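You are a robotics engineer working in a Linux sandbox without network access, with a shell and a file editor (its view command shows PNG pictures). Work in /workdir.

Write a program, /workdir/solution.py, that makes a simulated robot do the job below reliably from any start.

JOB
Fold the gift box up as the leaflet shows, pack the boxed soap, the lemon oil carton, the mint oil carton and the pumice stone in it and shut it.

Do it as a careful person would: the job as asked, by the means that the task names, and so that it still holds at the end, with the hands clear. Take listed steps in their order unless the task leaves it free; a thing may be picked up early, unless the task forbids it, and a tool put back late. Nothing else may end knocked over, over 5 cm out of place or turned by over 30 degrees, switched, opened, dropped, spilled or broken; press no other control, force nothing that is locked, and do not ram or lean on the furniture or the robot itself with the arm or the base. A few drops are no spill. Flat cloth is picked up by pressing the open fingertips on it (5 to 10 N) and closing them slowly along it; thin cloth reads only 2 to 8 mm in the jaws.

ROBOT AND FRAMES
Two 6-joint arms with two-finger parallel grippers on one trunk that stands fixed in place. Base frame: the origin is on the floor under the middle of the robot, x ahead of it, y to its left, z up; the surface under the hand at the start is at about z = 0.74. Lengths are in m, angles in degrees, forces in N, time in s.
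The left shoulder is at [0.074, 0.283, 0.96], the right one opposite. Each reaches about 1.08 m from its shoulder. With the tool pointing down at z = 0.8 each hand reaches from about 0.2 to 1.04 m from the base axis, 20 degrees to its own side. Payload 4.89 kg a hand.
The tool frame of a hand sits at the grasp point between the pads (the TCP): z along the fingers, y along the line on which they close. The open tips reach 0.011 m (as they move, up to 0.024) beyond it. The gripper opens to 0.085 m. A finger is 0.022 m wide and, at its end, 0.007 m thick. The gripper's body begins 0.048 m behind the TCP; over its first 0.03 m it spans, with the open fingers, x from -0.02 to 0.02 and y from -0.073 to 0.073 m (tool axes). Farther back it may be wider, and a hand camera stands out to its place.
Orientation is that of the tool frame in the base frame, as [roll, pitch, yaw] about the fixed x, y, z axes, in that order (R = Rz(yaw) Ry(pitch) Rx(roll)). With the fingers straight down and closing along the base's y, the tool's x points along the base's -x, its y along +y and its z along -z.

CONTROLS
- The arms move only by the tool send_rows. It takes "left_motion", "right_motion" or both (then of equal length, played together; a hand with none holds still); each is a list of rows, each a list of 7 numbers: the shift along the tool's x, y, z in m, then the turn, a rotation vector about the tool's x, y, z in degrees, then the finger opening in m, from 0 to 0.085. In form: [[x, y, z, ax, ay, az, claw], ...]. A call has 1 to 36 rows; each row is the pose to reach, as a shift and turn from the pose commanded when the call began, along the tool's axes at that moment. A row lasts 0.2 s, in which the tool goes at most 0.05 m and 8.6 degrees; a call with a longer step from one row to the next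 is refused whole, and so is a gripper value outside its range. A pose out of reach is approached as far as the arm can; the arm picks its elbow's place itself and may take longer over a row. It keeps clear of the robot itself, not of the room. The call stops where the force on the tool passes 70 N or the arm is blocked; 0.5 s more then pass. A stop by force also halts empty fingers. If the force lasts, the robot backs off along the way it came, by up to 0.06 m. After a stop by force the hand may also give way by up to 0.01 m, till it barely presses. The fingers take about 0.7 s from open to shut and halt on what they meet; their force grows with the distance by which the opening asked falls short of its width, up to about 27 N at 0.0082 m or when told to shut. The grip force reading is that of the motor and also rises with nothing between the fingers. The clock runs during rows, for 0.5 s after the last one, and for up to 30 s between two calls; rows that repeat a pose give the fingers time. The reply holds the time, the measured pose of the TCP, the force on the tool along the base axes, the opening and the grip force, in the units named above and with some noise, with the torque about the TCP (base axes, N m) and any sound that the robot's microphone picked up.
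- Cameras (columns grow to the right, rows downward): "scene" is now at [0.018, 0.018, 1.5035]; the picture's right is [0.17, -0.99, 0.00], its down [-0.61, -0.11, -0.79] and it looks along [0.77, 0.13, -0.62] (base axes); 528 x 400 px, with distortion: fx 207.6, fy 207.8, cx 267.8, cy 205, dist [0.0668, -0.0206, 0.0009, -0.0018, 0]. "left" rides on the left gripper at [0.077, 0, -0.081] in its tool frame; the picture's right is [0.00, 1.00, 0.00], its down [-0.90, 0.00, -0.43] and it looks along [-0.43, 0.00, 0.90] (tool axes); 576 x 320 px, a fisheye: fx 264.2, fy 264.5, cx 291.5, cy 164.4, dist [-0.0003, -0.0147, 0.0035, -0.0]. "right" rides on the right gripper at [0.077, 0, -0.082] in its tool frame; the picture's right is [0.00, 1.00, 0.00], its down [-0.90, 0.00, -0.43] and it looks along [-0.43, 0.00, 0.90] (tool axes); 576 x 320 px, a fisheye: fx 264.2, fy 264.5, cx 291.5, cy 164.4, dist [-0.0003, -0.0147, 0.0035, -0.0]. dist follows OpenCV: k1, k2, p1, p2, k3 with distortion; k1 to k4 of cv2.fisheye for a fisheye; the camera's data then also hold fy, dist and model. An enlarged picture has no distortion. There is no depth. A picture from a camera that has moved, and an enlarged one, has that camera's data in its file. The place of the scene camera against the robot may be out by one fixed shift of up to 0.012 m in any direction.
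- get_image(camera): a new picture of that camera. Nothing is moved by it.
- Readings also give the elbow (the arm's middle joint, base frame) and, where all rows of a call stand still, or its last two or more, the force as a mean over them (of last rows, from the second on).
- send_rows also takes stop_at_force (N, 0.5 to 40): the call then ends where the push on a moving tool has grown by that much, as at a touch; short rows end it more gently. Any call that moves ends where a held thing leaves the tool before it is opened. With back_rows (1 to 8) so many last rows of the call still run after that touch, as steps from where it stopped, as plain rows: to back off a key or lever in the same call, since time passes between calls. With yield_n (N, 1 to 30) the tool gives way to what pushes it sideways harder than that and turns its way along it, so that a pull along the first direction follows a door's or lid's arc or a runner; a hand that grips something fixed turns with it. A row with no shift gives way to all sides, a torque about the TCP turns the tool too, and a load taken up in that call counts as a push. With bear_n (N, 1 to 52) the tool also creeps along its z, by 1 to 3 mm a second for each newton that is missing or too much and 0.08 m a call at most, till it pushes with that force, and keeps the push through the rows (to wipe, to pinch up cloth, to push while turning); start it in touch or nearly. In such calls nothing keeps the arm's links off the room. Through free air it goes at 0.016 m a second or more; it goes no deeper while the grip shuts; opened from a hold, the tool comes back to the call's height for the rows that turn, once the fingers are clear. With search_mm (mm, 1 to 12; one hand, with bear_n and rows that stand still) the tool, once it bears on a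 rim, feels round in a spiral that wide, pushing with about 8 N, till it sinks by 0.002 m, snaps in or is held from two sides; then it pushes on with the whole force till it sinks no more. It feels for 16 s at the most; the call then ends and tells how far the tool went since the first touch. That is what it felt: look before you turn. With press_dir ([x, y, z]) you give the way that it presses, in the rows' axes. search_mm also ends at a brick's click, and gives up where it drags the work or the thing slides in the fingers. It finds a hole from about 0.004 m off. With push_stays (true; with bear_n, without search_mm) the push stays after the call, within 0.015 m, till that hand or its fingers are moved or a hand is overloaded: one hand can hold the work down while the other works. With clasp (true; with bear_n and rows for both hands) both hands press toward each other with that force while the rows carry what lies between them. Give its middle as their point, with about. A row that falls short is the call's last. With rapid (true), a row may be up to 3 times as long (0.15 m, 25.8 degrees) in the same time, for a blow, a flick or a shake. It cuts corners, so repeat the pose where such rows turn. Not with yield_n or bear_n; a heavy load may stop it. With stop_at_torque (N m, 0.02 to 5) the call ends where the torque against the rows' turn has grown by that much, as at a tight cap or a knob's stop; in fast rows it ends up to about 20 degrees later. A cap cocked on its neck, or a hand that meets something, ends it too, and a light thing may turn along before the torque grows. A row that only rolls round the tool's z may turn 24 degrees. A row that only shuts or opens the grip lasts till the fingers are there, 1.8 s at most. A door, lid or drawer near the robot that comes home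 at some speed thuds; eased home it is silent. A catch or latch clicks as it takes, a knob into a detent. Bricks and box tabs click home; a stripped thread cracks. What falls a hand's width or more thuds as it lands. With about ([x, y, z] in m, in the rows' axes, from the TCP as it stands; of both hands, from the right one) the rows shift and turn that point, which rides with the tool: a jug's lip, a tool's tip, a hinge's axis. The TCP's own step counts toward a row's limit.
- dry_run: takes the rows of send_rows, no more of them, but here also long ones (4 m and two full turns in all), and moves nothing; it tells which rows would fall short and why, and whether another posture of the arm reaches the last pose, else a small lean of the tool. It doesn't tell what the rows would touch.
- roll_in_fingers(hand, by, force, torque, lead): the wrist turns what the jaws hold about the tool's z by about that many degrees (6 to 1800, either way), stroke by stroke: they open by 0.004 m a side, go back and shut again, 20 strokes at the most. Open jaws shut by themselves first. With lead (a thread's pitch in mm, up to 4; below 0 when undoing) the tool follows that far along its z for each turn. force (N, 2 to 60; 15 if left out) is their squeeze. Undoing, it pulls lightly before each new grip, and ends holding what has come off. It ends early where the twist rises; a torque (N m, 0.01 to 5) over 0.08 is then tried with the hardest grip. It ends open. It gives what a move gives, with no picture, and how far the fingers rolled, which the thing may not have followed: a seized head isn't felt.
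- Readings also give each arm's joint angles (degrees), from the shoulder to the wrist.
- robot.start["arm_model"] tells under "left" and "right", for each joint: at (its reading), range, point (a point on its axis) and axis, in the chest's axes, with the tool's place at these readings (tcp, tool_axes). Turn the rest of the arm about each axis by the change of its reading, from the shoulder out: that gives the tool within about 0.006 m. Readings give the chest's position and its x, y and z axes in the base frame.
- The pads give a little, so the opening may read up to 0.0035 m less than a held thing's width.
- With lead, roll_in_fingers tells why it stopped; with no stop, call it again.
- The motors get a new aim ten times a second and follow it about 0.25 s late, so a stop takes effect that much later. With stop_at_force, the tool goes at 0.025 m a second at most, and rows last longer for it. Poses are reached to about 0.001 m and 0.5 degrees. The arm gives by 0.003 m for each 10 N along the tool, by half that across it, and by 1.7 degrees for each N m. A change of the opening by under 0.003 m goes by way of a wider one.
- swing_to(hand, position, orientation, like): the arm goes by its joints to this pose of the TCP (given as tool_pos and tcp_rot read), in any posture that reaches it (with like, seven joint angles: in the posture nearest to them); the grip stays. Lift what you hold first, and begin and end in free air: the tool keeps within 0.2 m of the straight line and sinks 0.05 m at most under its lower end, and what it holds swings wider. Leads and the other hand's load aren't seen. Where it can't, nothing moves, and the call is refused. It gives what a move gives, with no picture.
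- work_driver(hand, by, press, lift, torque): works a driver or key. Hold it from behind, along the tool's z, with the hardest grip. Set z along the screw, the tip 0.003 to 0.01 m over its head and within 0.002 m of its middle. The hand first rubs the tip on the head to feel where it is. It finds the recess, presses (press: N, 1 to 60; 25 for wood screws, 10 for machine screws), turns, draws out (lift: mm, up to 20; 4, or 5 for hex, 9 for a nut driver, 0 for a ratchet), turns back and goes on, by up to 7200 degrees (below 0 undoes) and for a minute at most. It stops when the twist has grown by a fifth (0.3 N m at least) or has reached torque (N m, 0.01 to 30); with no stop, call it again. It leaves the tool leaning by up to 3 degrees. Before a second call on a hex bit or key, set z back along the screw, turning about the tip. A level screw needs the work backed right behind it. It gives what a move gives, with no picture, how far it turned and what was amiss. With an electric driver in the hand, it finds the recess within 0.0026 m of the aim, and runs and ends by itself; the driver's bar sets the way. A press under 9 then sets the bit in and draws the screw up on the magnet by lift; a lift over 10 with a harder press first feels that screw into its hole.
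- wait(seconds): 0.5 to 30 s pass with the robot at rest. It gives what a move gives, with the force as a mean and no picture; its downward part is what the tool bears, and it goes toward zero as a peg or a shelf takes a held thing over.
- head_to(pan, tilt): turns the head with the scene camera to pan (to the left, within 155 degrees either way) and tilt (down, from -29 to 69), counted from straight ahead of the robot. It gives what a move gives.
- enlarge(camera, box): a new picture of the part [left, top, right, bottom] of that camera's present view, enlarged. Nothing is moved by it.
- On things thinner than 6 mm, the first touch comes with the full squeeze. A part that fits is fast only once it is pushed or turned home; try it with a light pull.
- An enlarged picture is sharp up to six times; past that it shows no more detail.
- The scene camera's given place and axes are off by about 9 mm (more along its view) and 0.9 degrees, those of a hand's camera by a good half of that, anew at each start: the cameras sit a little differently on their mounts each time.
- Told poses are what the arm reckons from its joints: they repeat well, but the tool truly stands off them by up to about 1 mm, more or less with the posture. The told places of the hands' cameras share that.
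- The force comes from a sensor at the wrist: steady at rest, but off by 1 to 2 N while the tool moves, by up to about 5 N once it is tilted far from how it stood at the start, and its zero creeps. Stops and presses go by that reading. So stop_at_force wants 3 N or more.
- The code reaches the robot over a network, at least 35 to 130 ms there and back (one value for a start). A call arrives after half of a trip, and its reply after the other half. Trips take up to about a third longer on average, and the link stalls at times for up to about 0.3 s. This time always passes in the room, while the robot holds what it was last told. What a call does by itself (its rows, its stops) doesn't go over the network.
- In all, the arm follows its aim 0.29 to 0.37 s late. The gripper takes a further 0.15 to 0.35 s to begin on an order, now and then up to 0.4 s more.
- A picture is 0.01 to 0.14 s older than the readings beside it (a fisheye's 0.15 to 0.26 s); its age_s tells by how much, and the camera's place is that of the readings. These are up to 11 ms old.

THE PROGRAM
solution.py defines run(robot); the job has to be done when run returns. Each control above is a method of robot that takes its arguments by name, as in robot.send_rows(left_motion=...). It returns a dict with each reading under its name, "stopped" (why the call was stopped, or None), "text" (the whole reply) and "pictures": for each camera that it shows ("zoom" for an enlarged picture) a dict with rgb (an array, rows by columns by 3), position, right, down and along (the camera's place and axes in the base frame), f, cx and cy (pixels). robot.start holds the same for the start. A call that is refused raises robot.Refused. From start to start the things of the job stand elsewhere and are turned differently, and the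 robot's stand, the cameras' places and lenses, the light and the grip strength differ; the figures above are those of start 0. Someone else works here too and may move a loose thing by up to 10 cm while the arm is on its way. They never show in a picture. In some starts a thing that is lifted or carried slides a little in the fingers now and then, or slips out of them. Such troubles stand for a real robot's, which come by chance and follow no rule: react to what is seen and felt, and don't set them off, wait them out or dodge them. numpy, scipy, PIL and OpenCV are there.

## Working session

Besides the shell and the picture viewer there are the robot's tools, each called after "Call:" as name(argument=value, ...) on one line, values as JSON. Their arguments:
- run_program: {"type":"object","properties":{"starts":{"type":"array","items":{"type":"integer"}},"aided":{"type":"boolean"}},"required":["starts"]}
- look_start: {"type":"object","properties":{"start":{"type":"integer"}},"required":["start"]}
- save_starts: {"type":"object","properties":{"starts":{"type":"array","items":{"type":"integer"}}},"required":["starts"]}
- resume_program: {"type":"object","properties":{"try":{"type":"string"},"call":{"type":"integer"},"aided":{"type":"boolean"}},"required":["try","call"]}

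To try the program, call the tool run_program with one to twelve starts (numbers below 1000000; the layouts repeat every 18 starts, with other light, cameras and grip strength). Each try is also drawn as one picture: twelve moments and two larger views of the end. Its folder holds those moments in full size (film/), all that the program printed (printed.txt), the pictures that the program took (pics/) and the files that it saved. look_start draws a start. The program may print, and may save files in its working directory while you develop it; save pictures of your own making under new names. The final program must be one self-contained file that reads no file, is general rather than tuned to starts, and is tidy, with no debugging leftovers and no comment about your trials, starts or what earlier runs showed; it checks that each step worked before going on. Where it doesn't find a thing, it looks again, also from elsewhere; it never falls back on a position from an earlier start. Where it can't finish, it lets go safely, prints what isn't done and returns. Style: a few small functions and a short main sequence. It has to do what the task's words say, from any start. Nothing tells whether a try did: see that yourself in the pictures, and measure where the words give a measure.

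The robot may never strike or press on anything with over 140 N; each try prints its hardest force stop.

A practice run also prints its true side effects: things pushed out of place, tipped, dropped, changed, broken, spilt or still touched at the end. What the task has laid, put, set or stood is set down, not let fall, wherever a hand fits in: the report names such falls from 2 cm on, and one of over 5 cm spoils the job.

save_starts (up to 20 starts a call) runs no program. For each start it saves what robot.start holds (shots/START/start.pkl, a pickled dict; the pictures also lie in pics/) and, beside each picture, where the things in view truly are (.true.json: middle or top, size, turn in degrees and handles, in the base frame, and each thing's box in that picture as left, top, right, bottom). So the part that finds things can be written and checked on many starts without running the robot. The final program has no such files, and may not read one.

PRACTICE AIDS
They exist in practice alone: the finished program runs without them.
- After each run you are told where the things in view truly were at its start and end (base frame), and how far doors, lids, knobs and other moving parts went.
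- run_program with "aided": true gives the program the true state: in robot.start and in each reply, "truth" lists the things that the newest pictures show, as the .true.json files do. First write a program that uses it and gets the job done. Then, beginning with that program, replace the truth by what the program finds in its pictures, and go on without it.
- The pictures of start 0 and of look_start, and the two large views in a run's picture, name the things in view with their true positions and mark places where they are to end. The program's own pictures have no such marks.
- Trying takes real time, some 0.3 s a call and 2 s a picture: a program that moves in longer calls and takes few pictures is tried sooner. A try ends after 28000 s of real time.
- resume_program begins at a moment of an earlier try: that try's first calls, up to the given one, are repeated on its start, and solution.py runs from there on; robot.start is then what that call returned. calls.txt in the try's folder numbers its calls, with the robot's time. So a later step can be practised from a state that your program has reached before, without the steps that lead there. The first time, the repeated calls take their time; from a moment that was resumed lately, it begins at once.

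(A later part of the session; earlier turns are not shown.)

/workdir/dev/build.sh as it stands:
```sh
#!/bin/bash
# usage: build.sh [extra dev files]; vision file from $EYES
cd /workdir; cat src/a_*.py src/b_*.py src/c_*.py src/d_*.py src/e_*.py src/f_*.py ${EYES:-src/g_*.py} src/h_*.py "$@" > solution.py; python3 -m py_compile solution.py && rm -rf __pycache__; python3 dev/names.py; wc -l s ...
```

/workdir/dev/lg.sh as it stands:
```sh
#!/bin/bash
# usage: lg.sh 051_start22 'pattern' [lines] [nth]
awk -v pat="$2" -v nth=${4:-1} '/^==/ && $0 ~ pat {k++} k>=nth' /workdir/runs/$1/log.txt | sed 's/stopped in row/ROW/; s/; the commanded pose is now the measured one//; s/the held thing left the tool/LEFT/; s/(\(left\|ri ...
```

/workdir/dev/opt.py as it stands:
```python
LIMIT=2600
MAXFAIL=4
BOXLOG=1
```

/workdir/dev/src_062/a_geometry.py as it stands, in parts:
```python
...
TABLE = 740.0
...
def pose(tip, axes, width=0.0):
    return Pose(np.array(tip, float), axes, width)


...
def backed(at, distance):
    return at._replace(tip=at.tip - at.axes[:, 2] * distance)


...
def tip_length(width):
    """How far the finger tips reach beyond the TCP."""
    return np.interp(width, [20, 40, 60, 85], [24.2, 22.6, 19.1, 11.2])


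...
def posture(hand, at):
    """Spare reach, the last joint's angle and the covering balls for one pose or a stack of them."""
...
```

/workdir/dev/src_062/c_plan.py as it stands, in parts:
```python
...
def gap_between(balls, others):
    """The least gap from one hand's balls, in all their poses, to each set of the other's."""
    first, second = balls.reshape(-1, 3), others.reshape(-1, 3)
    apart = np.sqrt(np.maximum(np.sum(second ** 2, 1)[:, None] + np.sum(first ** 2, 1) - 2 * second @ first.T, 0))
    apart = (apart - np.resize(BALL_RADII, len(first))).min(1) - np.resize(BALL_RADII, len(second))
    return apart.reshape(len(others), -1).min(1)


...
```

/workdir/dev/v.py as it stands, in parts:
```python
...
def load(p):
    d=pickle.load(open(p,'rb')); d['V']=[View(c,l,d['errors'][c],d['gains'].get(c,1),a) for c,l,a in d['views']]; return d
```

```bash
cd /workdir && dev/lg.sh 062_start34 'fold the left wing' 70 | cut -c1-260; grep TEXT runs/062_start*/log.txt | cut -c1-600 | head -8
```

```text
== #236 real 1231 cpu 59 fold the left wing 14 left 0 0.0 164.7 to -90 lean 28
#237 642s n16 r -0.1 123.4 90.6 w0.0 F 0.8 1.0 -0.4   lw=0 box 1.2 0.0 1.0
  confirmed err -1.2 -0.0 0.5
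#239 646s n10 r -0.2 164.4 13.4 w0.0 F 0.2 1.1 -0.5   lw=0 box 1.2 0.0 1.0
#240 648s n5 r -0.0 164.7 7.4 w0.0 F -2.8 -0.3 13.3   lw=0 box 2.2 0.0 1.0
#241 651s n16 l -142.6 189.4 86.6 w41.2 F 0.5 1.1 -0.2   lw=0 box 2.2 0.0 1.0
#242 653s n4 l -142.6 189.0 7.3 w41.2 F 0.1 0.1 0.0   lw=0 box 2.2 0.0 1.0
#243 654s n4 l -142.6 189.7 -2.9 w41.2 F -0.2 0.3 0.1   lw=0 box 2.2 0.0 1.0
#244 655s n1 l -142.9 190.3 0.9 w41.2 F 0.2 0.5 -0.2   lw=0 box 2.2 0.0 1.0
#245 658s n11 l -132.8 189.4 0.9 w41.2 F 0.1 0.2 -0.6 ROW 10 : the force on the tool changed by as much as was asked; the commanded pose now l  lw=-1 box 2.2 0.0 1.0
#246 661s n10 l -129.1 191.9 5.3 w41.2 F -9.1 0.7 0.7   lw=-1 box 3.2 0.1 1.0
#247 664s n11 l -107.6 191.2 17.5 w41.2 F -0.0 0.9 -0.4   lw=5 box 3.2 0.1 1.0
#248 667s n11 l -75.8 191.8 14.3 w41.2 F 0.2 1.3 0.1   lw=5 box 2.2 0.0 1.0
#249 672s n25 l -68.4 191.8 6.6 w41.2 F -3.4 1.0 5.1   lw=5 box 2.2 0.0 1.0
#250 675s n9 l -119.2 190.1 69.9 w41.2 F 0.2 0.6 -0.3   lw=5 box 2.2 0.0 1.0
#251 679s n15 l -202.4 243.6 259.1 w85.2 F -0.4 0.5 -0.5   lw=5 box 2.2 0.0 1.0
#252 684s n17 r 59.0 -308.8 246.8 w85.2 F 0.3 1.2 -0.4   lw=5 box 0.3 -4.0 1.0
  look #255 at 655.9 202.0 -1.8 err -2.1 0.0 0.2 fit 0.97 fro=87/89 rim=86/88 inn=93/90 ls=91/89 lfe=87/90 lbe=87/86 rs=90/90 rfe=84/90 rbe=87/84
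== #255 real 1320 cpu 60 fold the left wing 11 left 0 0.0 164.7 to -90 lean 28
#256 690s n16 r -0.4 122.4 90.7 w0.0 F 0.6 1.2 -0.6   lw=5 box 2.1 0.0 1.0
  confirmed err -2.1 0.0 0.2
#258 694s n10 r -1.7 164.1 12.7 w0.0 F 0.5 1.3 -0.3   lw=5 box 2.1 0.0 1.0
#259 695s n5 r -1.5 164.2 7.4 w0.0 F -2.7 -2.2 13.4   lw=5 box 2.1 0.0 1.0
#260 699s n16 l -142.0 189.5 85.9 w41.2 F 0.5 0.0 0.5   lw=5 box 2.1 0.0 1.0
#261 701s n4 l -142.9 190.1 7.4 w41.2 F -0.0 0.4 -0.2   lw=5 box 2.1 0.0 1.0
#262 702s n4 l -142.7 190.2 -3.1 w41.2 F 0.1 0.0 -0.3   lw=5 box 2.1 0.0 1.0
#263 703s n1 l -143.0 189.9 0.6 w41.2 F 0.1 0.5 -0.1   lw=5 box 2.1 0.0 1.0
#264 706s n11 l -132.3 190.0 1.1 w41.2 F -0.4 0.3 0.0 ROW 10 : the force on the tool changed by as much as was asked; the commanded pose now l  lw=5 box 2.1 0.0 1.0
#265 709s n10 l -128.3 191.6 4.8 w41.2 F -4.9 0.2 -2.7   lw=19 box 4.0 1.1 1.0
#266 712s n11 l -108.5 191.4 17.3 w41.2 F -4.9 2.3 -0.7   lw=56 box 4.0 1.1 0.0
#267 714s n11 l -75.1 191.3 16.3 w41.6 F -1.3 0.2 4.0   lw=132 box 4.0 1.1 1.0
#268 720s n25 l -69.2 191.4 8.0 w41.6 F -2.6 0.6 4.5   lw=155 box 4.0 1.1 1.0
#269 723s n9 l -119.1 191.0 69.9 w41.2 F 0.5 0.6 0.0   lw=87 box 4.0 1.1 1.0
#270 726s n15 l -207.0 238.5 258.8 w85.2 F 0.6 0.2 -0.7   lw=87 box 4.0 1.1 1.0
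#271 732s n17 r 62.4 -307.0 245.7 w85.2 F 0.5 1.2 -0.5   lw=87 box 2.1 -1.0 1.0
  look #274 at 656.7 200.5 -2.1 err -1.3 -0.5 -0.1 fit 0.99 fro=87/89 rim=86/88 inn=93/90 ls=91/89 lfe=87/90 lbe=87/86 lw=86/87 rs=90/90 rfe=84/90 rbe=87/84
  goal cpu 71 663.5 55.3 0.0 [19. 19. 19. 19. 19. 19. 19. 19. 19.]
  slide right -92.5 0.0 33.0 toward 663.5 55.3 0.0 to 663.5 55.3 0.0
#275 752s n36 r -88.6 -9.0 113.5 w27.2 F -0.5 0.4 -0.9    box 1.3 0.5 1.0
#276 754s n1 r -93.1 -0.1 96.1 w24.4 F -0.4 0.5 -0.5    box 1.3 0.5 1.0
  confirmed err -1.3 -0.5 -0.1
#278 756s n6 r -93.5 0.1 32.9 w24.4 F -0.5 0.6 -0.4   lw=87 box 1.3 0.5 1.0
#279 758s n5 r -92.1 0.3 32.9 w3.2 F -0.4 0.5 -0.2    box -0.7 -0.5 0.0
#280 762s n16 r -80.4 -148.1 33.1 w3.2 F -0.4 0.7 -0.2    box 11.5 -144.2 1.0
#281 764s n5 r -80.4 -148.2 32.9 w24.1 F -0.2 0.7 -0.6    box 11.5 -144.2 0.0
#282 772s n34 r -94.2 -301.7 258.1 w85.2 F 0.1 1.1 -0.9   lw=87 box -0.5 0.7 0.0
  look #285 at 661.0 56.1 0.1 err -2.0 0.1 0.1 fit 0.92 fro=87/89 rim=86/88 inn=93/90 ls=91/89 lfe=87/90 lbe=87/86 lw=86/87 rs=90/90 rfe=84/90 rbe=87/84
== #285 real 1483 cpu 73 fold the right wing 17 left 1 -21.6 175.1 to 150 lean 28
#286 780s n30 r -58.2 195.5 91.3 w0.0 F -1.5 -1.1 0.7   rw=0 box 2.0 -0.1 -0.0
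  confirmed err -2.0 0.1 0.1
#289 784s n10 r -22.0 174.9 13.0 w0.0 F -1.1 -0.7 -0.3   rw=0 box 2.0 -0.1 -0.0
#290 786s n5 r -21.5 175.2 7.3 w0.0 F -4.6 -5.1 14.9   rw=0 box 2.0 -0.1 1.0
#291 791s n25 l 142.8 191.8 85.2 w40.4 F 0.7 0.5 0.3   rw=0 box 2.0 -0.1 1.0
#292 793s n4 l 143.5 192.2 6.5 w40.4 F 0.2 0.2 -0.3   rw=0 box 2.0 -0.1 1.0
#293 794s n4 l 142.9 192.0 -0.7 w40.4 F 1.3 0.4 1.1 ROW 4 : the force on the tool changed by as much as was asked; the commanded pose now li  rw=0 box 2.0 -0.1 1.0
#294 795s n1 l 142.4 191.7 -0.3 w40.4 F 0.1 0.2 -0.2   rw=0 box 2.0 -0.1 1.0
#295 797s n11 l 136.5 192.0 0.5 w40.4 F 1.8 0.6 0.5 ROW 7 : the force on the tool changed by as much as was asked; the commanded pose now li  rw=0 box 2.0 -0.1 1.0
#296 800s n10 l 134.2 191.6 5.4 w40.4 F 12.1 0.3 -1.8   rw=15 box 2.0 0.9 1.0
#297 803s n11 l 112.8 191.5 17.4 w40.8 F 5.1 -1.6 -0.3   rw=60 box 1.0 0.9 1.0
#298 806s n11 l 80.7 191.4 15.5 w40.8 F 3.4 -0.1 2.5   rw=135 box 1.0 0.9 1.0
#299 812s n25 l 74.6 191.3 8.5 w40.8 F 4.6 -0.1 4.2   rw=156 box 1.0 0.9 1.0
#300 814s n9 l 117.5 190.9 68.5 w40.4 F -0.4 -0.8 0.0   rw=89 box 1.0 0.9 1.0
#301 821s n27 l -143.1 283.3 260.9 w85.5 F -1.5 0.4 5.8   rw=89 box 1.0 0.9 1.0
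TEXT t: 821.6 | left_tool_pos: [0.5142, 0.3459, 1.022] | left_tcp_rot: [-179.5, 18.3, 116.6] | left_ft_force: [-1.7, 2.2, 5.7] | left_ft_torque: [-0.22, 0.26, -0.1] | lef
#302 822s n31 r -22.1 176.5 7.4 w0.0 F -4.7 -1.8 20.3   rw=89 box 1.0 0.9 1.0
TEXT t: 823.2 | left_tool_pos: [0.515, 0.3454, 1.02] | left_tcp_rot: [-179.9, 18.1, 116.7] | left_ft_force: [0.0, 0.0, -0.6] | left_ft_torque: [-0.01, 0.01, 0.02] | left_
#303 823s n27 r -28.2 177.8 9.2 w85.2 F -1.4 -0.7 -0.3   rw=89 box 1.0 0.9 1.0
TEXT t: 824.1 | left_tool_pos: [0.5151, 0.3454, 1.0201] | left_tcp_rot: [-179.9, 18.1, 116.7] | left_ft_force: [-0.2, 0.2, -0.3] | left_ft_torque: [-0.01, 0.0, 0.02] | le
#304 824s n34 r -28.1 177.8 9.4 w85.2 F -1.1 -0.8 -0.3   rw=89 box 1.0 0.9 1.0
TEXT t: 825.1 | left_tool_pos: [0.5151, 0.3454, 1.0201] | left_tcp_rot: [-179.9, 18.1, 116.7] | left_ft_force: [-0.2, -0.1, -0.3] | left_ft_torque: [0.03, 0.0, 0.02] | le
runs/062_start34/log.txt:TEXT t: 821.6 | left_tool_pos: [0.5142, 0.3459, 1.022] | left_tcp_rot: [-179.5, 18.3, 116.6] | left_ft_force: [-1.7, 2.2, 5.7] | left_ft_torque: [-0.22, 0.26, -0.1] | left_width: 0.0855 | left_finger_force: 0.9 | left_joint angles: [-17.8, -9.2, 0.0, 118.9, 112.0, 71.9, -80.9] | left_elbow: [-0.003, 0.3929, 1.3789] | right_tool_pos: [0.6284, 0.2381, 0.7687] | right_tcp_rot: [179.7, 28.4, 150.2] | right_ft_force: [-4.7, -1.8, 20.3] | right_ft_torque: [0.14, -0.13, 0.07] | right_width: 0.0 | right_finger_force: 14.1 | right_joint a
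runs/062_start34/log.txt:TEXT t: 823.2 | left_tool_pos: [0.515, 0.3454, 1.02] | left_tcp_rot: [-179.9, 18.1, 116.7] | left_ft_force: [0.0, 0.0, -0.6] | left_ft_torque: [-0.01, 0.01, 0.02] | left_width: 0.0852 | left_finger_force: 0.0 | left_joint angles: [-17.6, -9.2, 0.0, 119.3, 112.9, 72.1, -80.4] | left_elbow: [-0.003, 0.3929, 1.3789] | right_tool_pos: [0.6278, 0.2364, 0.7591] | right_tcp_rot: [179.8, 28.0, 150.2] | right_ft_force: [-1.4, -0.7, -0.3] | right_ft_torque: [0.12, -0.22, 0.07] | right_width: 0.0852 | right_finger_force: 0.1 | right_joint a
runs/062_start34/log.txt:TEXT t: 824.1 | left_tool_pos: [0.5151, 0.3454, 1.0201] | left_tcp_rot: [-179.9, 18.1, 116.7] | left_ft_force: [-0.2, 0.2, -0.3] | left_ft_torque: [-0.01, 0.0, 0.02] | left_width: 0.0852 | left_finger_force: 0.1 | left_joint angles: [-17.6, -9.2, 0.0, 119.3, 112.9, 72.1, -80.4] | left_elbow: [-0.003, 0.3929, 1.3789] | right_tool_pos: [0.6279, 0.2364, 0.7593] | right_tcp_rot: [179.8, 28.0, 150.1] | right_ft_force: [-1.1, -0.8, -0.3] | right_ft_torque: [0.12, -0.19, 0.07] | right_width: 0.0852 | right_finger_force: 0.0 | right_join
runs/062_start34/log.txt:TEXT t: 825.1 | left_tool_pos: [0.5151, 0.3454, 1.0201] | left_tcp_rot: [-179.9, 18.1, 116.7] | left_ft_force: [-0.2, -0.1, -0.3] | left_ft_torque: [0.03, 0.0, 0.02] | left_width: 0.0852 | left_finger_force: 0.0 | left_joint angles: [-17.6, -9.2, 0.0, 119.3, 112.9, 72.1, -80.4] | left_elbow: [-0.003, 0.3929, 1.3789] | right_tool_pos: [0.6279, 0.2364, 0.7593] | right_tcp_rot: [179.8, 28.0, 150.2] | right_ft_force: [-1.1, -0.4, -0.2] | right_ft_torque: [0.09, -0.18, 0.05] | right_width: 0.0852 | right_finger_force: 0.1 | right_join
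runs/062_start34/log.txt:TEXT t: 827.0 | left_tool_pos: [0.5151, 0.3454, 1.0201] | left_tcp_rot: [-179.9, 18.1, 116.7] | left_ft_force: [0.0, 0.0, -0.4] | left_ft_torque: [0.01, 0.03, 0.01] | left_width: 0.0852 | left_finger_force: 0.0 | left_joint angles: [-17.6, -9.2, 0.0, 119.3, 112.9, 72.1, -80.4] | left_elbow: [-0.003, 0.3929, 1.3789] | right_tool_pos: [0.6279, 0.2364, 0.7593] | right_tcp_rot: [179.8, 28.0, 150.2] | right_ft_force: [-1.2, -0.3, -0.2] | right_ft_torque: [0.08, -0.2, 0.03] | right_width: 0.0852 | right_finger_force: 0.1 | right_joint 
runs/062_start34/log.txt:TEXT t: 831.0 | left_tool_pos: [0.5149, 0.347, 1.0202] | left_tcp_rot: [179.9, 17.7, 117.1] | left_ft_force: [-0.1, -0.4, -0.5] | left_ft_torque: [0.05, 0.0, 0.01] | left_width: 0.0852 | left_finger_force: 0.0 | left_joint angles: [-17.5, -9.3, 0.0, 119.3, 113.1, 72.6, -79.9] | left_elbow: [-0.0041, 0.3928, 1.379] | right_tool_pos: [0.628, 0.2375, 0.7603] | right_tcp_rot: [179.8, 28.0, 150.1] | right_ft_force: [-1.3, -0.9, -0.6] | right_ft_torque: [0.15, -0.23, 0.09] | right_width: 0.0852 | right_finger_force: 0.1 | right_joint a
runs/062_start34/log.txt:TEXT t: 832.0 | left_tool_pos: [0.5149, 0.347, 1.0202] | left_tcp_rot: [179.9, 17.7, 117.1] | left_ft_force: [-0.2, -0.2, -0.4] | left_ft_torque: [0.03, 0.0, 0.03] | left_width: 0.0852 | left_finger_force: 0.0 | left_joint angles: [-17.5, -9.3, 0.0, 119.3, 113.1, 72.6, -79.9] | left_elbow: [-0.0041, 0.3928, 1.379] | right_tool_pos: [0.628, 0.2375, 0.7603] | right_tcp_rot: [179.8, 28.0, 150.1] | right_ft_force: [-1.2, -0.5, -0.5] | right_ft_torque: [0.1, -0.21, 0.05] | right_width: 0.0852 | right_finger_force: 0.0 | right_joint an
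runs/062_start34/log.txt:TEXT t: 832.9 | left_tool_pos: [0.5149, 0.347, 1.0202] | left_tcp_rot: [179.9, 17.7, 117.1] | left_ft_force: [-0.3, -0.2, -0.3] | left_ft_torque: [0.04, 0.0, 0.04] | left_width: 0.0852 | left_finger_force: 0.1 | left_joint angles: [-17.5, -9.3, 0.0, 119.3, 113.1, 72.6, -79.9] | left_elbow: [-0.0041, 0.3928, 1.379] | right_tool_pos: [0.628, 0.2375, 0.7603] | right_tcp_rot: [179.8, 28.0, 150.1] | right_ft_force: [-1.0, -0.9, -0.5] | right_ft_torque: [0.15, -0.19, 0.07] | right_width: 0.0852 | right_finger_force: 0.1 | right_joint a
```

```bash
cd /workdir && grep -n "reach" runs/062_start34/calls.txt | head -5 | cut -c1-500; sed -n '299,306p' runs/062_start34/calls.txt | cut -c1-400; ls runs/062_start34 | tail -20; ls runs/062_start34/film; grep -l "TEXT" runs/0*/log.txt
```

```text
299 811.8 s send_rows
300 814.3 s send_rows
301 820.6 s send_rows
302 821.6 s send_rows
303 823.2 s send_rows
304 824.1 s send_rows
305 825.1 s send_rows
306 825.2 s get_image
274_look.pkl
285_look.pkl
285_state.pkl
308_look.pkl
308_state.pkl
318_look.pkl
318_state.pkl
328_look.pkl
328_state.pkl
338_look.pkl
338_state.pkl
348_look.pkl
348_state.pkl
calls.txt
film
film.png
log.txt
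pics
printed.txt
solution.py
00_0s.png
01_46s.png
02_67s.png
03_116s.png
04_154s.png
05_195s.png
06_272s.png
07_348s.png
08_489s.png
09_684s.png
10_758s.png
11_861s.png
runs/060_start39/log.txt
runs/062_start34/log.txt
```

View /workdir/runs/062_start34/film/11_861s.png

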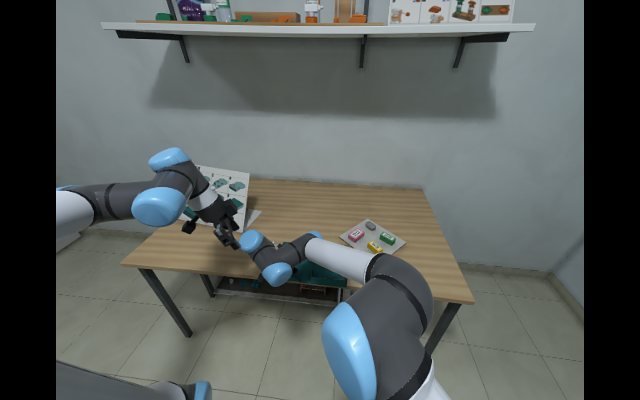

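```bash
cd /workdir && grep -n -B6 -A3 "TEXT" runs/060_start39/log.txt | cut -c1-200 | head -30; awk '/#301/{f=1} f' runs/062_start34/log.txt | grep -v TEXT | cut -c1-150 | head -30; cat dev/resume.py dev/res.sh
```

```text
167-     #180 459s n9 r 0.3 -65.6 32.3 w61.9 F 2.2 0.1 1.2   fro=83 rim=80 inn=7 ls=87 rs=87 box -0.5 -1.1 0.0
168-!! roll the inner wall in: the inner wall stuck
169-     #181 464s n19 l -296.9 -106.0 249.5 w84.7 F 1.8 -1.1 0.9   fro=83 rim=82 inn=7 ls=87 rs=87 box -0.5 -1.1 0.0
170-     #182 468s n13 r 288.0 -131.4 261.1 w85.3 F 0.5 -0.2 -1.0   fro=52 rim=50 inn=1 ls=83 rs=84 box -0.8 5.3 0.0
171-  look #185 at 783.3 176.7 -74.7 err 1.3 -0.3 0.3 fit 0.96 fro=50/52 rim=41/50 inn=48/1 ls=84/83 lfe=84/84 lbe=87/84 rs=85/84 rfe=81/85 rbe=90/85
172-== #185 real 824 cpu 31 roll the inner wall in 17 right 0 4.1 24.9 to 120 lean 42
173:TEXT t: 473.4 | left_tool_pos: [0.8501, 0.231, 0.8324] | left_tcp_rot: [-179.0, 40.7, 47.4] | left_ft_force: [0.3, -1.7, 1.5] | left_ft_torque: [0.3, 0.05, -0.05] | left_width: 0.0 | left_finger_f
174-     #186 473s n18 l -31.0 72.5 83.9 w0.0 F 1.7 -0.2 1.5   fro=52 inn=1 ls=83 rs=84 box -0.6 -1.2 0.0
175-  confirmed err 1.3 -0.3 0.3
176-     #188 478s n10 l 2.9 24.8 16.1 w0.0 F 1.4 0.3 1.9   fro=52 rim=50 inn=1 ls=83 rs=84 box -0.6 -1.2 0.0
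--
195-     #207 515s n4 r 0.6 -65.1 19.7 w48.3 F 1.2 0.9 4.4   fro=68 rim=94 inn=12 ls=89 rs=89 box 0.3 -1.4 0.0
196-     #208 517s n4 r 0.6 -65.5 19.6 w48.3 F 0.1 4.8 -0.1   fro=68 rim=95 inn=12 ls=89 rs=89 box 0.3 -1.4 0.0
197-     #209 518s n4 r 0.7 -65.8 20.2 w48.3 F 0.2 7.6 -0.3   fro=67 rim=95 inn=12 ls=89 rs=89 box 0.3 -1.4 1.0
198-     #210 520s n5 r 0.6 -65.6 19.7 w48.3 F 1.1 1.9 -0.2   fro=67 rim=95 inn=12 ls=89 rs=89 box 0.3 -1.4 0.0
199-     #211 524s n9 r 0.5 -66.3 32.7 w61.2 F 1.5 -0.4 -1.5   fro=52 rim=55 inn=1 ls=83 rs=84 box -0.6 -1.2 0.0
200-!! roll the inner wall in: the inner wall stuck
201:TEXT t: 525.0 | left_tool_pos: [0.8485, 0.2235, 0.8077] | left_tcp_rot: [179.8, 42.0, 45.1] | left_ft_force: [0.5, -1.9, 1.1] | left_ft_torque: [0.29, 0.1, -0.1] | left_width: 0.0 | left_finger_fo
202-     #212 525s n19 l -19.8 61.3 49.7 w0.0 F 2.0 -0.0 1.1   fro=52 rim=55 inn=1 ls=83 rs=84 box -2.0 1.3 0.0
203:TEXT t: 526.5 | left_tool_pos: [0.8493, 0.2256, 0.811] | left_tcp_rot: [179.8, 42.1, 45.6] | left_ft_force: [0.6, -1.5, 0.9] | left_ft_torque: [0.21, 0.12, -0.06] | left_width: 0.0847 | left_finge
204-     #213 526s n23 l -25.9 70.1 62.7 w84.7 F 1.6 0.2 0.9   fro=52 rim=55 inn=1 ls=83 rs=84 box -2.0 1.3 0.0
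205-     #214 530s n15 l -320.1 -23.9 269.2 w84.7 F 1.4 -0.8 0.7   fro=52 rim=55 inn=1 ls=83 rs=84 box -2.0 1.3 0.0
206-     #215 534s n13 r 289.1 -132.5 261.8 w85.3 F 0.4 -0.6 -0.9   fro=52 rim=55 inn=1 ls=83 rs=84 box -2.0 1.3 0.0
207-  look #218 at 785.7 178.3 -74.4 err 1.7 -0.7 0.6 fit 0.91 fro=46/52 rim=38/55 inn=48/1 ls=83/83 lfe=84/84 lbe=87/84 rs=85/84 rfe=81/85 rbe=90/85
208-== #218 real 919 cpu 32 roll the inner wall in 15 right 0 4.1 24.9 to 120 lean 42
209:TEXT t: 538.6 | left_tool_pos: [0.8512, 0.2351, 0.8345] | left_tcp_rot: [-179.5, 40.9, 47.1] | left_ft_force: [0.5, -1.5, 1.5] | left_ft_torque: [0.26, 0.07, -0.07] | left_width: 0.0 | left_finger
210-     #219 539s n15 l -33.4 72.0 86.0 w0.0 F 1.6 0.1 1.5   fro=52 inn=1 ls=83 rs=84 box -1.2 -1.5 0.0
211-!! roll the inner wall in: a pose was out of reach
212-     #220 543s n17 l -299.0 -104.4 257.3 w85.3 F 1.4 -0.7 1.3   fro=52 rim=55 inn=1 ls=83 rs=84 box -1.2 -1.5 0.0
     #301 821s n27 l -143.1 283.3 260.9 w85.5 F -1.5 0.4 5.8   rw=89 box 1.0 0.9 1.0
     #302 822s n31 r -22.1 176.5 7.4 w0.0 F -4.7 -1.8 20.3   rw=89 box 1.0 0.9 1.0
     #303 823s n27 r -28.2 177.8 9.2 w85.2 F -1.4 -0.7 -0.3   rw=89 box 1.0 0.9 1.0
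     #304 824s n34 r -28.1 177.8 9.4 w85.2 F -1.1 -0.8 -0.3   rw=89 box 1.0 0.9 1.0
     #305 825s n36 r -28.1 177.8 9.4 w85.2 F -1.1 -0.4 -0.2   rw=89 box 1.0 0.9 1.0
  look #308 at 662.3 60.1 0.3 err 0.3 3.1 0.3 fit 0.73 fro=87/nan rim=86/nan inn=93/91 ls=91/89 lfe=87/90 lbe=87/86 lw=86/87 rs=90/90 rfe=84/nan rbe=8
== #308 real 1588 cpu 74 fold the flap 19 left 0 8.4 184.9 to -150 lean 28
     #309 827s n17 r -28.8 173.9 9.4 w85.2 F -1.2 -0.3 -0.2   fla=0 box -0.3 -3.1 1.0
!! fold the flap: a pose was out of reach
     #310 829s n5 r -23.5 170.9 -2.1 w85.2 F -1.3 -0.5 -0.4   fla=0 box -0.3 -3.1 1.0
     #311 830s n3 l -144.2 284.7 269.5 w85.2 F -0.1 0.1 -0.4   fla=0 box -0.3 -3.1 1.0
     #312 831s n31 r -28.7 175.0 10.4 w85.2 F -1.3 -0.9 -0.6   fla=0 box -0.3 -3.1 1.0
     #313 832s n27 r -28.7 175.0 10.4 w85.2 F -1.2 -0.5 -0.5   fla=0 box -0.3 -3.1 1.0
     #314 833s n34 r -28.7 175.0 10.4 w85.2 F -1.0 -0.9 -0.5   fla=0 box -0.3 -3.1 1.0
     #315 834s n36 r -28.7 175.0 10.4 w85.2 F -1.5 -0.8 -0.6   fla=0 box -0.3 -3.1 1.0
  look #318 at 662.5 60.2 0.4 err 0.5 3.2 0.4 fit 0.73 fro=87/nan rim=86/nan inn=93/91 ls=91/89 lfe=87/nan lbe=87/86 lw=86/87 rs=90/90 rfe=84/nan rbe=
== #318 real 1607 cpu 75 fold the flap 19 left 0 8.4 184.9 to -150 lean 28
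     #319 836s n17 r -28.7 174.9 10.4 w85.2 F -1.4 -0.6 -0.2   fla=0 box -0.5 -3.2 1.0
!! fold the flap: a pose was out of reach
     #320 838s n5 r -23.4 171.9 -1.1 w85.2 F -1.6 -0.6 -0.5   fla=0 box -0.5 -3.2 1.0
     #321 839s n3 l -144.2 285.9 270.6 w85.2 F 0.2 -0.1 -0.4   fla=0 box -0.5 -3.2 1.0
     #322 840s n31 r -28.7 174.9 10.4 w85.2 F -1.2 -1.0 -0.3   fla=0 box -0.5 -3.2 1.0
     #323 841s n27 r -28.7 174.9 10.4 w85.2 F -1.2 -0.9 -0.3   fla=0 box -0.5 -3.2 1.0
     #324 842s n34 r -28.7 174.9 10.4 w85.2 F -1.2 -0.8 -0.5   fla=0 box -0.5 -3.2 1.0
     #325 843s n36 r -28.7 174.9 10.4 w85.2 F -1.6 -1.0 -0.4   fla=0 box -0.5 -3.2 1.0
  look #328 at 662.4 60.2 0.4 err 0.4 3.2 0.4 fit 0.73 fro=87/nan rim=86/nan inn=93/91 ls=91/89 lfe=87/nan lbe=87/86 lw=86/87 rs=90/90 rfe=84/nan rbe=
== #328 real 1625 cpu 76 fold the flap 19 left 0 8.4 184.9 to -150 lean 28
     #329 844s n17 r -28.7 174.9 10.4 w85.2 F -1.1 -1.0 -0.8   fla=0 box -0.5 -3.2 1.0
!! fold the flap: a pose was out of reach
     #330 846s n5 r -23.4 171.9 -1.1 w85.2 F -1.2 -0.9 -0.4   fla=0 box -0.5 -3.2 1.0

def restore(robot):
    import pickle, base64, zlib
    S=pickle.loads(zlib.decompress(base64.b64decode(STATE)))
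    first=robot.wait(seconds=0.5); first['pictures']={'scene':S['wide'][0]}
    robot.start=first
    job=Job(robot); e=job.eyes
    e.errors,e.gains=S['errors'],S['gains']
    e.wide=View('scene',S['wide'][0],e.errors['scene'],e.gains['scene'],S['wide'][1])
    job.room=Room(*S['room']); job.box=on_table(*S['box']); job.shape=S['shape']
    job.goods={n:Frame(*g) for n,g in S['goods'].items()}
    for h in HANDS:
        job.arms.told[h]=job.arms.told[h]._replace(width=globals().get('WIDTHS',S['widths'])[h]); job.arms.told[h]=job.arms.measured(h)
    job.note_things(); JOBS.append(job)
    steps=list_steps(job); names=[s.name for s in steps]
    return job,steps[names.index(globals().get('RENAME',{}).get(S['step'],S['step'])):]
def run(robot):
    job,steps=restore(robot)
    if 'experiment' in globals():
        JOBS[1:]=[steps[0]]
        return experiment(job,steps)
    try:
        while steps:
            job.do_next(steps); steps.pop(0)
        print("The box is done")
    except (Trouble, robot.Refused) as trouble: print(f"Stopped: {trouble}")
#!/bin/bash
# usage: res.sh runs/X/NNN_state.pkl [more files]
cd /workdir; p=$1; shift
python3 -c "
import sys,zlib,base64,os
print('STATE=%r'%base64.b64encode(zlib.compress(open('$p','rb').read())).decode())
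print('N0=%d'%int(os.environ.get('N0',os.path.basename('$p')[:3])))" > /tmp/state.py
dev/build.sh dev/opt.py /tmp/state.py dev/resume.py "$@" dev/trace.py
```

```bash
cd /workdir && cat dev/v.py | head -30; python3 - <<'E'
exec(open('dev/v.py').read())
def P(p,r,w):
    ax=Rotation.from_euler('xyz',r,degrees=True).as_matrix()
    return pose(1000*np.array(p)-Z*TABLE+ax[:,2]*tip_length(w),ax,w)
L=P([0.5142,0.3459,1.022],[-179.5,18.3,116.6],85); R=P([0.6284,0.2381,0.7687],[179.7,28.4,150.2],0)
bl,br=posture('left',L).balls,posture('right',R).balls
print(gap_between(br,bl[None]), gap_between(posture('right',backed(R,75)).balls,bl[None]))
E
for s in 41 42; do echo == $s; awk '/^==/{f=($0~/left wing|left side/)} f' runs/062_start$s/log.txt | grep -E '^==|n4 |n1 |n10 l|n11 l|ROW|look' | sed 's/stopped in row/ROW/; s/: the force on the tool.*now l/ /; s/^     //' | cut -c1-110 | head -48; done
```

```text
import os; os.environ['OMP_NUM_THREADS']='1'; os.environ['OPENBLAS_NUM_THREADS']='1'
import glob,pickle,json,time,sys
for f in sorted(glob.glob('/workdir/src/*.py')): exec(compile(open(f).read(),f,'exec'))
from PIL import Image
np.set_printoptions(precision=1,suppress=True,linewidth=170)
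def shot(i):
    s=pickle.load(open(f'/workdir/shots/{i}/start.pkl','rb'))
    T={t['name']:t for c in ('scene','left','right') for t in json.load(open(f'/workdir/shots/{i}/pics/000_{c}.true.json'))['things']}
    class R: start=s
    return s,T,Arms(R)
def tplace(t): return np.array([t['centre'][0]*1000,t['centre'][1]*1000,t['yaw']])
def sheet(ims,nc,path='/workdir/dev/o.png',scale=1):
    ims=[cv2.resize(np.uint8(np.clip(m,0,255)),None,fx=scale,fy=scale,interpolation=cv2.INTER_AREA if scale<1 else cv2.INTER_NEAREST) for m in ims]
    h=max(m.shape[0] for m in ims); w=max(m.shape[1] for m in ims); W=Image.new('RGB',(w*nc,h*((len(ims)+nc-1)//nc)))
    for i,m in enumerate(ims): W.paste(Image.fromarray(m),(w*(i%nc),h*(i//nc)))
    W.save(path)
def load(p):
    d=pickle.load(open(p,'rb')); d['V']=[View(c,l,d['errors'][c],d['gains'].get(c,1),a) for c,l,a in d['views']]; return d
[1.3] [-42.6]
== 41
== #11 real 41 cpu 5 fold the left side 30 left 0 -4.9 -16.6 to -60 lean 28
#17 44s n4 l -156.0 -0.9 7.4 w40.6 F -0.4 -0.1 0.1   ls=0 box -1.4 -0.2 0.0
#18 45s n4 l -155.1 -0.7 -0.8 w40.6 F -1.8 0.3 1.8 ROW 4 (left hand) i  ls=0 box -1.4 -0.2 0.0
#19 46s n1 l -155.4 -1.0 -0.4 w40.6 F -0.5 0.6 -0.4   ls=0 box -1.4 -0.2 0.0
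#20 48s n11 l -149.0 -1.2 0.7 w40.6 F -1.0 -0.3 -0.3 ROW 7 (left hand) i  ls=0 box -1.4 -0.2 0.0
#21 51s n10 l -145.9 0.5 4.3 w40.6 F -9.4 -0.0 0.5   ls=9 box 0.8 -0.3 0.0
#22 54s n11 l -121.6 0.2 23.4 w41.0 F -5.4 -1.9 -1.0   ls=56 box 1.8 0.1 0.0
  look #31 at 743.3 225.4 -24.5 err 2.3 0.4 -0.5 fit 0.93 ls=87/88
  look #41 at 666.1 224.7 -0.1 err 1.1 0.7 -0.1 fit 0.93 ls=87/88
== #162 real 1040 cpu 55 fold the left wing 17 left 0 0.0 163.2 to -90 lean 42
#168 494s n4 l -143.7 189.9 7.0 w41.3 F -0.4 -0.3 -0.2   lw=0 box -0.9 -0.4 1.0
#169 495s n4 l -142.9 190.2 -3.4 w41.3 F -1.0 -0.8 -0.5   lw=0 box -0.9 -0.4 1.0
#170 496s n1 l -142.6 189.7 1.0 w41.3 F -0.5 -0.5 -1.1   lw=0 box -0.9 -0.4 1.0
#171 498s n11 l -137.2 189.5 0.9 w41.3 F -0.6 -0.7 -0.5 ROW 7 (left hand) i  lw=0 box -0.9 -0.4 1.0
#172 501s n10 l -134.0 192.2 5.2 w41.7 F -11.2 1.2 -0.6   lw=0 box 0.1 0.6 1.0
#173 504s n11 l -112.0 191.3 17.6 w41.3 F -1.1 -0.9 -1.3   lw=-0 box 0.1 -0.4 -0.0
#174 507s n11 l -80.1 191.7 14.2 w41.3 F -1.3 -1.1 -1.3   lw=-0 box 0.1 -0.4 -0.0
  look #181 at 661.6 222.3 -1.8 err 1.6 0.3 0.2 fit 0.99 fro=87/89 rim=86/85 inn=93/94 ls=90/89 lfe=84/90 lbe=
== #181 real 1137 cpu 56 fold the left wing 14 left 0 0.0 163.2 to -90 lean 42
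#187 539s n4 l -143.3 190.0 7.1 w41.3 F -0.7 -0.6 -0.3   lw=-0 box -1.6 -0.3 1.0
#188 540s n4 l -142.4 190.3 -3.2 w41.3 F -0.3 -0.5 -0.2   lw=-0 box -1.6 -0.3 1.0
#189 541s n1 l -142.9 190.7 1.0 w41.3 F -0.9 -0.4 -0.4   lw=-0 box -1.6 -0.3 1.0
#190 543s n11 l -137.1 190.4 1.0 w41.3 F -0.8 -0.4 -0.5 ROW 7 (left hand) i  lw=0 box -1.6 -0.3 1.0
#191 546s n10 l -133.8 191.5 5.0 w41.3 F -10.6 0.9 -0.9   lw=1 box 0.4 -0.3 1.0
#192 548s n11 l -112.0 190.6 17.8 w41.3 F -1.6 -1.0 -1.4   lw=-0 box 0.4 -0.3 1.0
#193 551s n11 l -80.1 191.1 14.0 w41.3 F -1.5 -0.5 -1.0   lw=-0 box 0.4 -0.3 1.0
  look #200 at 660.5 216.5 -2.8 err 1.5 0.5 0.2 fit 0.99 fro=87/89 rim=86/85 inn=93/94 ls=90/89 lfe=84/90 lbe=
== #200 real 1228 cpu 58 fold the left wing 12 left 0 0.0 188.2 to -90 lean 42
#206 585s n4 l -142.2 191.4 7.3 w41.3 F -1.2 -0.9 -1.0   lw=0 box -1.5 0.4 1.0
#207 588s n4 l -142.9 190.1 -3.1 w41.3 F -1.2 -0.5 -1.3   lw=0 box -1.5 0.4 1.0
#208 588s n1 l -142.7 190.0 0.5 w41.3 F -0.7 -0.3 -1.6   lw=0 box -1.5 0.4 1.0
#209 590s n11 l -137.4 189.6 0.3 w41.3 F -1.1 -0.4 -1.0 ROW 6 (left hand) i  lw=0 box -1.5 0.4 1.0
#210 593s n10 l -130.8 191.5 6.7 w41.0 F -1.2 -1.9 0.3   lw=-0 box 0.5 0.5 1.0
#211 596s n11 l -112.1 191.3 18.6 w41.3 F -1.3 -1.5 -1.7   lw=-0 box 0.5 0.5 1.0
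#212 599s n11 l -80.3 190.9 14.6 w41.3 F -1.3 -0.9 -1.2   lw=-0 box 0.5 0.5 1.0
  look #219 at 660.9 211.9 -2.7 err 0.9 -0.1 0.3 fit 0.97 fro=87/89 rim=86/85 inn=93/94 ls=90/89 lfe=84/90 lbe
== #219 real 1319 cpu 59 fold the left wing 13 left 0 0.0 188.2 to -90 lean 42
#225 631s n4 l -142.8 190.2 7.0 w41.3 F -0.6 -0.5 -0.5   lw=0 box -0.9 0.1 1.0
#226 632s n4 l -142.8 190.1 -3.7 w41.3 F -0.8 -0.2 -0.8   lw=0 box -0.9 0.1 1.0
#227 633s n1 l -142.7 190.4 1.0 w41.3 F -0.9 -0.1 -1.0   lw=0 box -0.9 0.1 1.0
#228 635s n11 l -137.0 190.6 0.8 w41.3 F -1.0 -0.4 -0.8 ROW 7 (left hand) i  lw=-0 box -0.9 0.1 1.0
#229 638s n10 l -133.9 191.0 5.0 w41.3 F -10.8 0.6 -0.1   lw=1 box 1.1 0.1 1.0
#230 641s n11 l -116.3 190.2 21.7 w41.3 F -17.4 -0.6 10.0   lw=49 box 2.1 0.2 1.0
#231 644s n11 l -84.3 190.8 19.2 w40.2 F -4.6 -0.3 0.3 ROW 11 (left hand): the held thing left the tool; the c
#232 645s n1 l -79.9 191.2 16.3 w40.6 F -4.5 -0.4 3.0   lw=128 box 2.1 0.2 1.0
  look #239 at 661.9 206.2 -2.8 err 1.9 0.2 0.2 fit 1.00 fro=87/89 rim=86/85 inn=93/94 ls=90/89 lfe=84/90 lbe=
== 42
== #67 real 354 cpu 59 fold the left side 19 left 0 -4.9 8.4 to -60 lean 28
#73 191s n4 l -155.9 -1.3 7.5 w41.2 F 0.1 0.1 0.2   ls=0 box -1.5 -0.9 0.0
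#74 193s n4 l -155.5 -0.7 -3.3 w41.2 F 0.4 -0.0 0.6   ls=0 box -1.5 -0.9 0.0
#75 194s n1 l -155.6 -0.8 1.6 w41.2 F 0.4 0.2 -0.2   ls=0 box -1.5 -0.9 0.0
#76 196s n11 l -148.8 -0.5 0.9 w41.2 F 0.3 -0.0 0.2 ROW 8 (left hand) i  ls=-1 box -1.5 -0.9 0.0
#77 198s n10 l -146.0 0.1 5.5 w41.6 F -8.0 1.4 0.6   ls=-0 box 0.5 -0.9 0.0
#78 201s n11 l -119.4 0.0 24.6 w41.2 F 0.1 -0.4 -0.2   ls=-0 box 2.5 -1.0 0.0
#82 221s n10 l -127.9 -0.1 74.3 w41.2 F -0.3 -0.9 -1.4   ls=-0 box 2.5 -1.0 0.0
  look #87 at 670.1 221.7 2.1 err 2.1 0.7 0.1 fit 0.99 
== #87 real 460 cpu 60 fold the left side 22 left 0 -4.9 8.4 to -60 lean 28
#93 245s n4 l -155.6 -1.2 7.4 w41.2 F 0.1 0.1 0.4   ls=-0 box -1.1 -0.7 -0.0
#94 247s n4 l -155.0 -1.0 -2.5 w41.2 F 0.4 0.8 0.1   ls=-0 box -1.1 -0.7 -0.0
#95 248s n1 l -155.7 -1.0 0.5 w41.2 F -0.1 -0.3 -0.5   ls=-0 box -1.1 -0.7 -0.0
#96 250s n11 l -148.3 -0.6 1.5 w41.2 F 0.4 0.3 -0.8 ROW 7 (left hand) i  ls=0 box -1.1 -0.7 -0.0
#97 252s n10 l -146.1 0.0 4.7 w41.6 F -7.4 2.0 -1.3   ls=1 box 0.9 0.2 -0.0
#98 255s n11 l -121.5 0.2 23.8 w41.6 F -5.0 -0.6 -0.2   ls=54 box 3.9 -0.9 -0.0
  look #107 at 674.0 220.1 1.8 err 1.0 1.1 -0.2 fit 0.94 ls=86/87
== #227 real 1265 cpu 69 fold the left wing 20 left 0 0.0 163.2 to -90 lean 42
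#233 650s n4 l -143.6 190.5 7.5 w40.7 F 0.7 -0.7 -0.1   lw=-0 box -1.4 -0.4 1.0
#234 651s n4 l -143.3 189.9 -2.5 w40.7 F 0.2 -0.4 -0.3   lw=-0 box -1.4 -0.4 1.0
#235 652s n1 l -142.5 189.9 1.1 w40.7 F 1.0 0.7 -0.7   lw=-0 box -1.4 -0.4 1.0
#236 654s n11 l -135.6 190.1 1.3 w41.2 F 0.3 0.3 -0.1 ROW 8 (left hand) i  lw=-0 box -1.4 -0.4 1.0
#237 657s n10 l -132.6 191.8 5.0 w41.2 F -9.6 1.2 0.2   lw=-0 box 0.6 -0.5 1.0
#238 660s n11 l -110.2 190.6 17.5 w40.3 F -0.2 -0.9 -1.0   lw=16 box 0.6 -1.5 1.0
#239 663s n11 l -78.5 191.7 13.9 w40.3 F -0.1 -0.9 -1.0   lw=16 box 0.6 -1.5 1.0
  look #246 at 668.3 219.8 -0.2 err 2.3 0.8 -0.2 fit 0.94 fro=86/89 rim=85/84 inn=93/94 ls=90/89 lfe=84/90 lbe
== #246 real 1353 cpu 70 fold the left wing 22 left 0 0.0 163.2 to -90 lean 42
#252 696s n4 l -143.2 190.6 7.0 w41.2 F 0.3 -0.7 -0.6   lw=16 box -1.3 -0.8 1.0
#253 698s n4 l -143.1 190.9 -3.3 w41.2 F 0.3 -0.1 0.0   lw=16 box -1.3 -0.8 1.0
#254 699s n1 l -142.8 190.7 0.9 w41.2 F 0.4 0.1 -0.3   lw=16 box -1.3 -0.8 1.0
#255 701s n11 l -135.3 190.1 1.1 w41.2 F 0.7 0.2 -0.4 ROW 8 (left hand) i  lw=17 box -1.3 -0.8 1.0
#256 704s n10 l -130.0 191.1 5.2 w41.2 F -5.0 0.1 -1.0   lw=31 box -1.3 -0.8 1.0
#257 706s n11 l -110.9 191.4 18.1 w41.2 F -4.3 0.1 -1.2   lw=62 box -1.3 0.2 1.0
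#258 709s n11 l -78.9 191.4 15.7 w41.2 F -4.0 -1.7 0.6   lw=136 box -1.3 0.2 1.0
  look #265 at 668.3 214.9 -0.6 err 1.3 0.9 0.4 fit 0.98 fro=86/89 rim=85/84 inn=93/94 ls=90/89 lfe=84/nan lbe
```

```bash
cd /workdir && dev/lg.sh 062_start38 'pack the mint' 48 | cut -c1-150; grep -h "  room" runs/062_start*/log.txt | tr '\n' ';'; python3 - <<'E'
import json
d=json.load(open('/workdir/shots/0/pics/000_scene.true.json'))
print([ (t['name']) for t in d['things']])
E
```

```text
== #273 real 1620 cpu 77 pack the mint oil carton 13 right 4 
#274 747s n20 r 240.3 -342.6 104.8 w54.4 F 0.6 0.1 -0.8    box 0.5 -1.7 -0.0
  good mint oil carton right True [0.67 0.67] err 3.0 3.5 -1.0 z 9.0
#276 749s n3 r 248.3 -337.6 62.4 w54.4 F 1.1 -0.3 -0.9    box 0.5 -1.7 -0.0
#277 751s n7 r 248.3 -337.8 26.6 w54.4 F 1.2 -0.6 -0.7    box 0.5 -1.7 -0.0
#278 753s n5 r 248.3 -337.8 26.7 w30.0 F 1.4 -0.5 -0.5    box 0.5 -1.7 -0.0
#279 755s n4 r 249.3 -337.8 81.9 w30.0 F 1.2 0.0 -2.5    box 0.5 -1.7 -0.0
#280 757s n26 r 199.0 -246.6 81.1 w17.8 F 1.6 -1.1 -1.5 ROW 10 : LEFT   box 0.5 -1.7 -0.0
!! pack the mint oil carton: ROW 10 : LEFT
#282 761s n3 l -200.6 249.8 270.2 w84.7 F 0.3 1.4 -0.3    box 0.5 -1.7 -0.0
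#283 766s n21 r 52.7 -312.1 258.0 w84.7 F 0.2 0.1 0.5    box 0.5 -1.7 -0.0
  look #286 at 655.0 192.6 -0.1 err -1.0 1.6 -0.1 fit 0.97 fro=86/89 rim=85/86 inn=93/92 bac=40/40 fla=51/49 ls=90/nan lfe=87/90 lbe=87/86 lw=87/88 rs
== #286 real 1656 cpu 78 pack the mint oil carton 13 right 4 
#287 772s n20 r 245.3 -338.4 105.1 w54.8 F 0.3 0.2 -0.2    box 1.0 -1.6 -0.0
  good mint oil carton right True [0.63 0.71] err 3.0 4.5 0.0 z 9.0
#289 774s n4 r 235.7 -311.3 62.4 w54.8 F 1.0 -0.1 -0.4    box 1.0 -1.6 -0.0
#290 776s n7 r 235.5 -311.5 26.4 w54.8 F 1.3 0.1 -0.5    box 1.0 -1.6 -0.0
#291 778s n5 r 235.5 -311.5 26.5 w30.0 F 1.3 0.1 -0.4    box 1.0 -1.6 -0.0
#292 779s n4 r 236.7 -311.3 82.1 w30.0 F 0.6 -0.4 -1.8    box 1.0 -1.6 -0.0
#293 785s n24 r 41.4 34.2 81.9 w30.0 F 1.1 0.3 -1.7    box 1.0 -1.6 -0.0
  confirmed err -1.0 1.6 -0.1
#295 786s n1 r 42.1 34.2 75.7 w30.0 F 0.9 -0.3 -1.5    box 1.0 -1.6 -0.0
#296 790s n12 r 42.1 33.5 16.2 w30.0 F 1.3 -0.1 0.0 ROW 12 : the force on the tool changed by as much as was asked; the commanded pose now    box 1.0 
#297 792s n5 r 42.1 33.5 16.3 w38.1 F 1.1 -0.1 -0.5    box 1.0 -1.6 -0.0
#298 794s n7 r 41.4 33.4 97.6 w38.1 F 0.5 0.1 -1.2    box 1.0 -1.6 -0.0
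#299 799s n22 r -30.6 -314.3 260.1 w85.1 F -0.1 0.3 -0.4    box 1.0 -1.6 -0.0
  look #302 at 654.9 192.7 -0.1 err -1.1 1.7 -0.1 fit 0.96 fro=86/89 rim=85/86 inn=93/92 bac=40/40 fla=51/49 ls=90/90 lfe=87/90 lbe=87/86 lw=87/88 rs=
== #302 real 1703 cpu 79 pack the pumice stone 13 right 0 
#303 804s n17 r 127.3 -322.4 96.2 w65.1 F 0.8 -1.1 0.3    box 1.1 -1.7 -0.0
  good pumice stone right True [0.7  0.69] err -6.0 -3.5 -2.0 z 9.0
#305 806s n3 r 124.6 -326.1 55.1 w65.1 F 0.5 -0.5 0.2    box 1.1 -1.7 -0.0
#306 808s n7 r 124.9 -326.0 19.4 w65.1 F 0.9 -0.7 0.4    box 1.1 -1.7 -0.0
#307 811s n5 r 124.9 -326.0 19.7 w38.5 F 0.8 -0.6 1.1    box 1.1 -1.7 -0.0
#308 812s n4 r 124.4 -326.0 72.9 w38.1 F 0.7 -0.8 -0.5    box 1.1 -1.7 -0.0
#309 818s n24 r 43.1 -19.3 73.2 w38.1 F 0.5 -0.8 -0.2    box 1.1 -1.7 -0.0
  confirmed err -1.1 1.7 -0.1
#311 819s n1 r 43.3 -18.3 66.9 w38.1 F 0.7 -0.5 0.2    box 1.1 -1.7 -0.0
#312 822s n12 r 43.3 -18.9 8.1 w38.5 F 1.4 -0.4 1.5 ROW 12 : the force on the tool changed by as much as was asked; the commanded pose now    box 1.1 
#313 824s n5 r 43.3 -18.9 8.1 w48.1 F 1.0 -0.6 0.8    box 1.1 -1.7 -0.0
#314 826s n7 r 43.2 -18.8 90.3 w48.1 F 0.6 -0.6 -0.5    box 1.1 -1.7 -0.0
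#315 831s n17 r -29.6 -315.8 259.2 w85.1 F 0.1 -0.2 -0.7    box 1.1 -1.7 -0.0
  look #318 at 655.1 192.7 -0.1 err -0.9 1.7 -0.1 fit 0.97 fro=86/89 rim=85/86 inn=93/92 bac=40/40 fla=51/49 ls=90/90 lfe=87/90 lbe=87/86 lw=87/88 rs=
== #318 real 1750 cpu 80 shut the box 13 left 0 0.0 -83.0 to -90 lean 35
#319 834s n10 r -0.9 -117.3 96.9 w0.0 F -0.3 -0.1 0.1   bac=40 box 0.9 -1.7 -0.0
#320 838s n13 l 0.1 303.9 122.1 w71.0 F 0.6 1.3 1.9   lid=-0 fla=49 box 0.9 -1.7 -0.0
  confirmed err -0.9 1.7 -0.1
#322 840s n5 r 0.2 -84.0 31.6 w0.0 F -0.4 -1.0 0.4   lid=-0 fla=49 box 0.9 -1.7 -0.0
#323 841s n3 l -0.2 300.3 69.9 w71.0 F 0.8 1.6 2.2   lid=-0 fla=49 box 0.9 -1.7 -0.0
  room 0 679 4000;  room 0 627 4176;  room 0 584 4144;  room 0 581 4128;  room 0 582 3904;  room 0 582 4016;  room 0 680 4016;  room 0 585 4064;  room 0 585 4160;  room 0 586 4096;  room -46 581 7906;  room 0 584 3680;['gift box', 'boxed soap', 'gift box inside', 'lemon oil carton', 'mint oil carton', 'pumice stone', 'gift box left lid wing', 'gift box lid', 'gift box back wall', 'gift box left back ear', 'gift box lid flap', 'gift box left side', 'gift box right lid wing', 'gift box right back ear', 'gift box right side', 'gift box front wall']
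```

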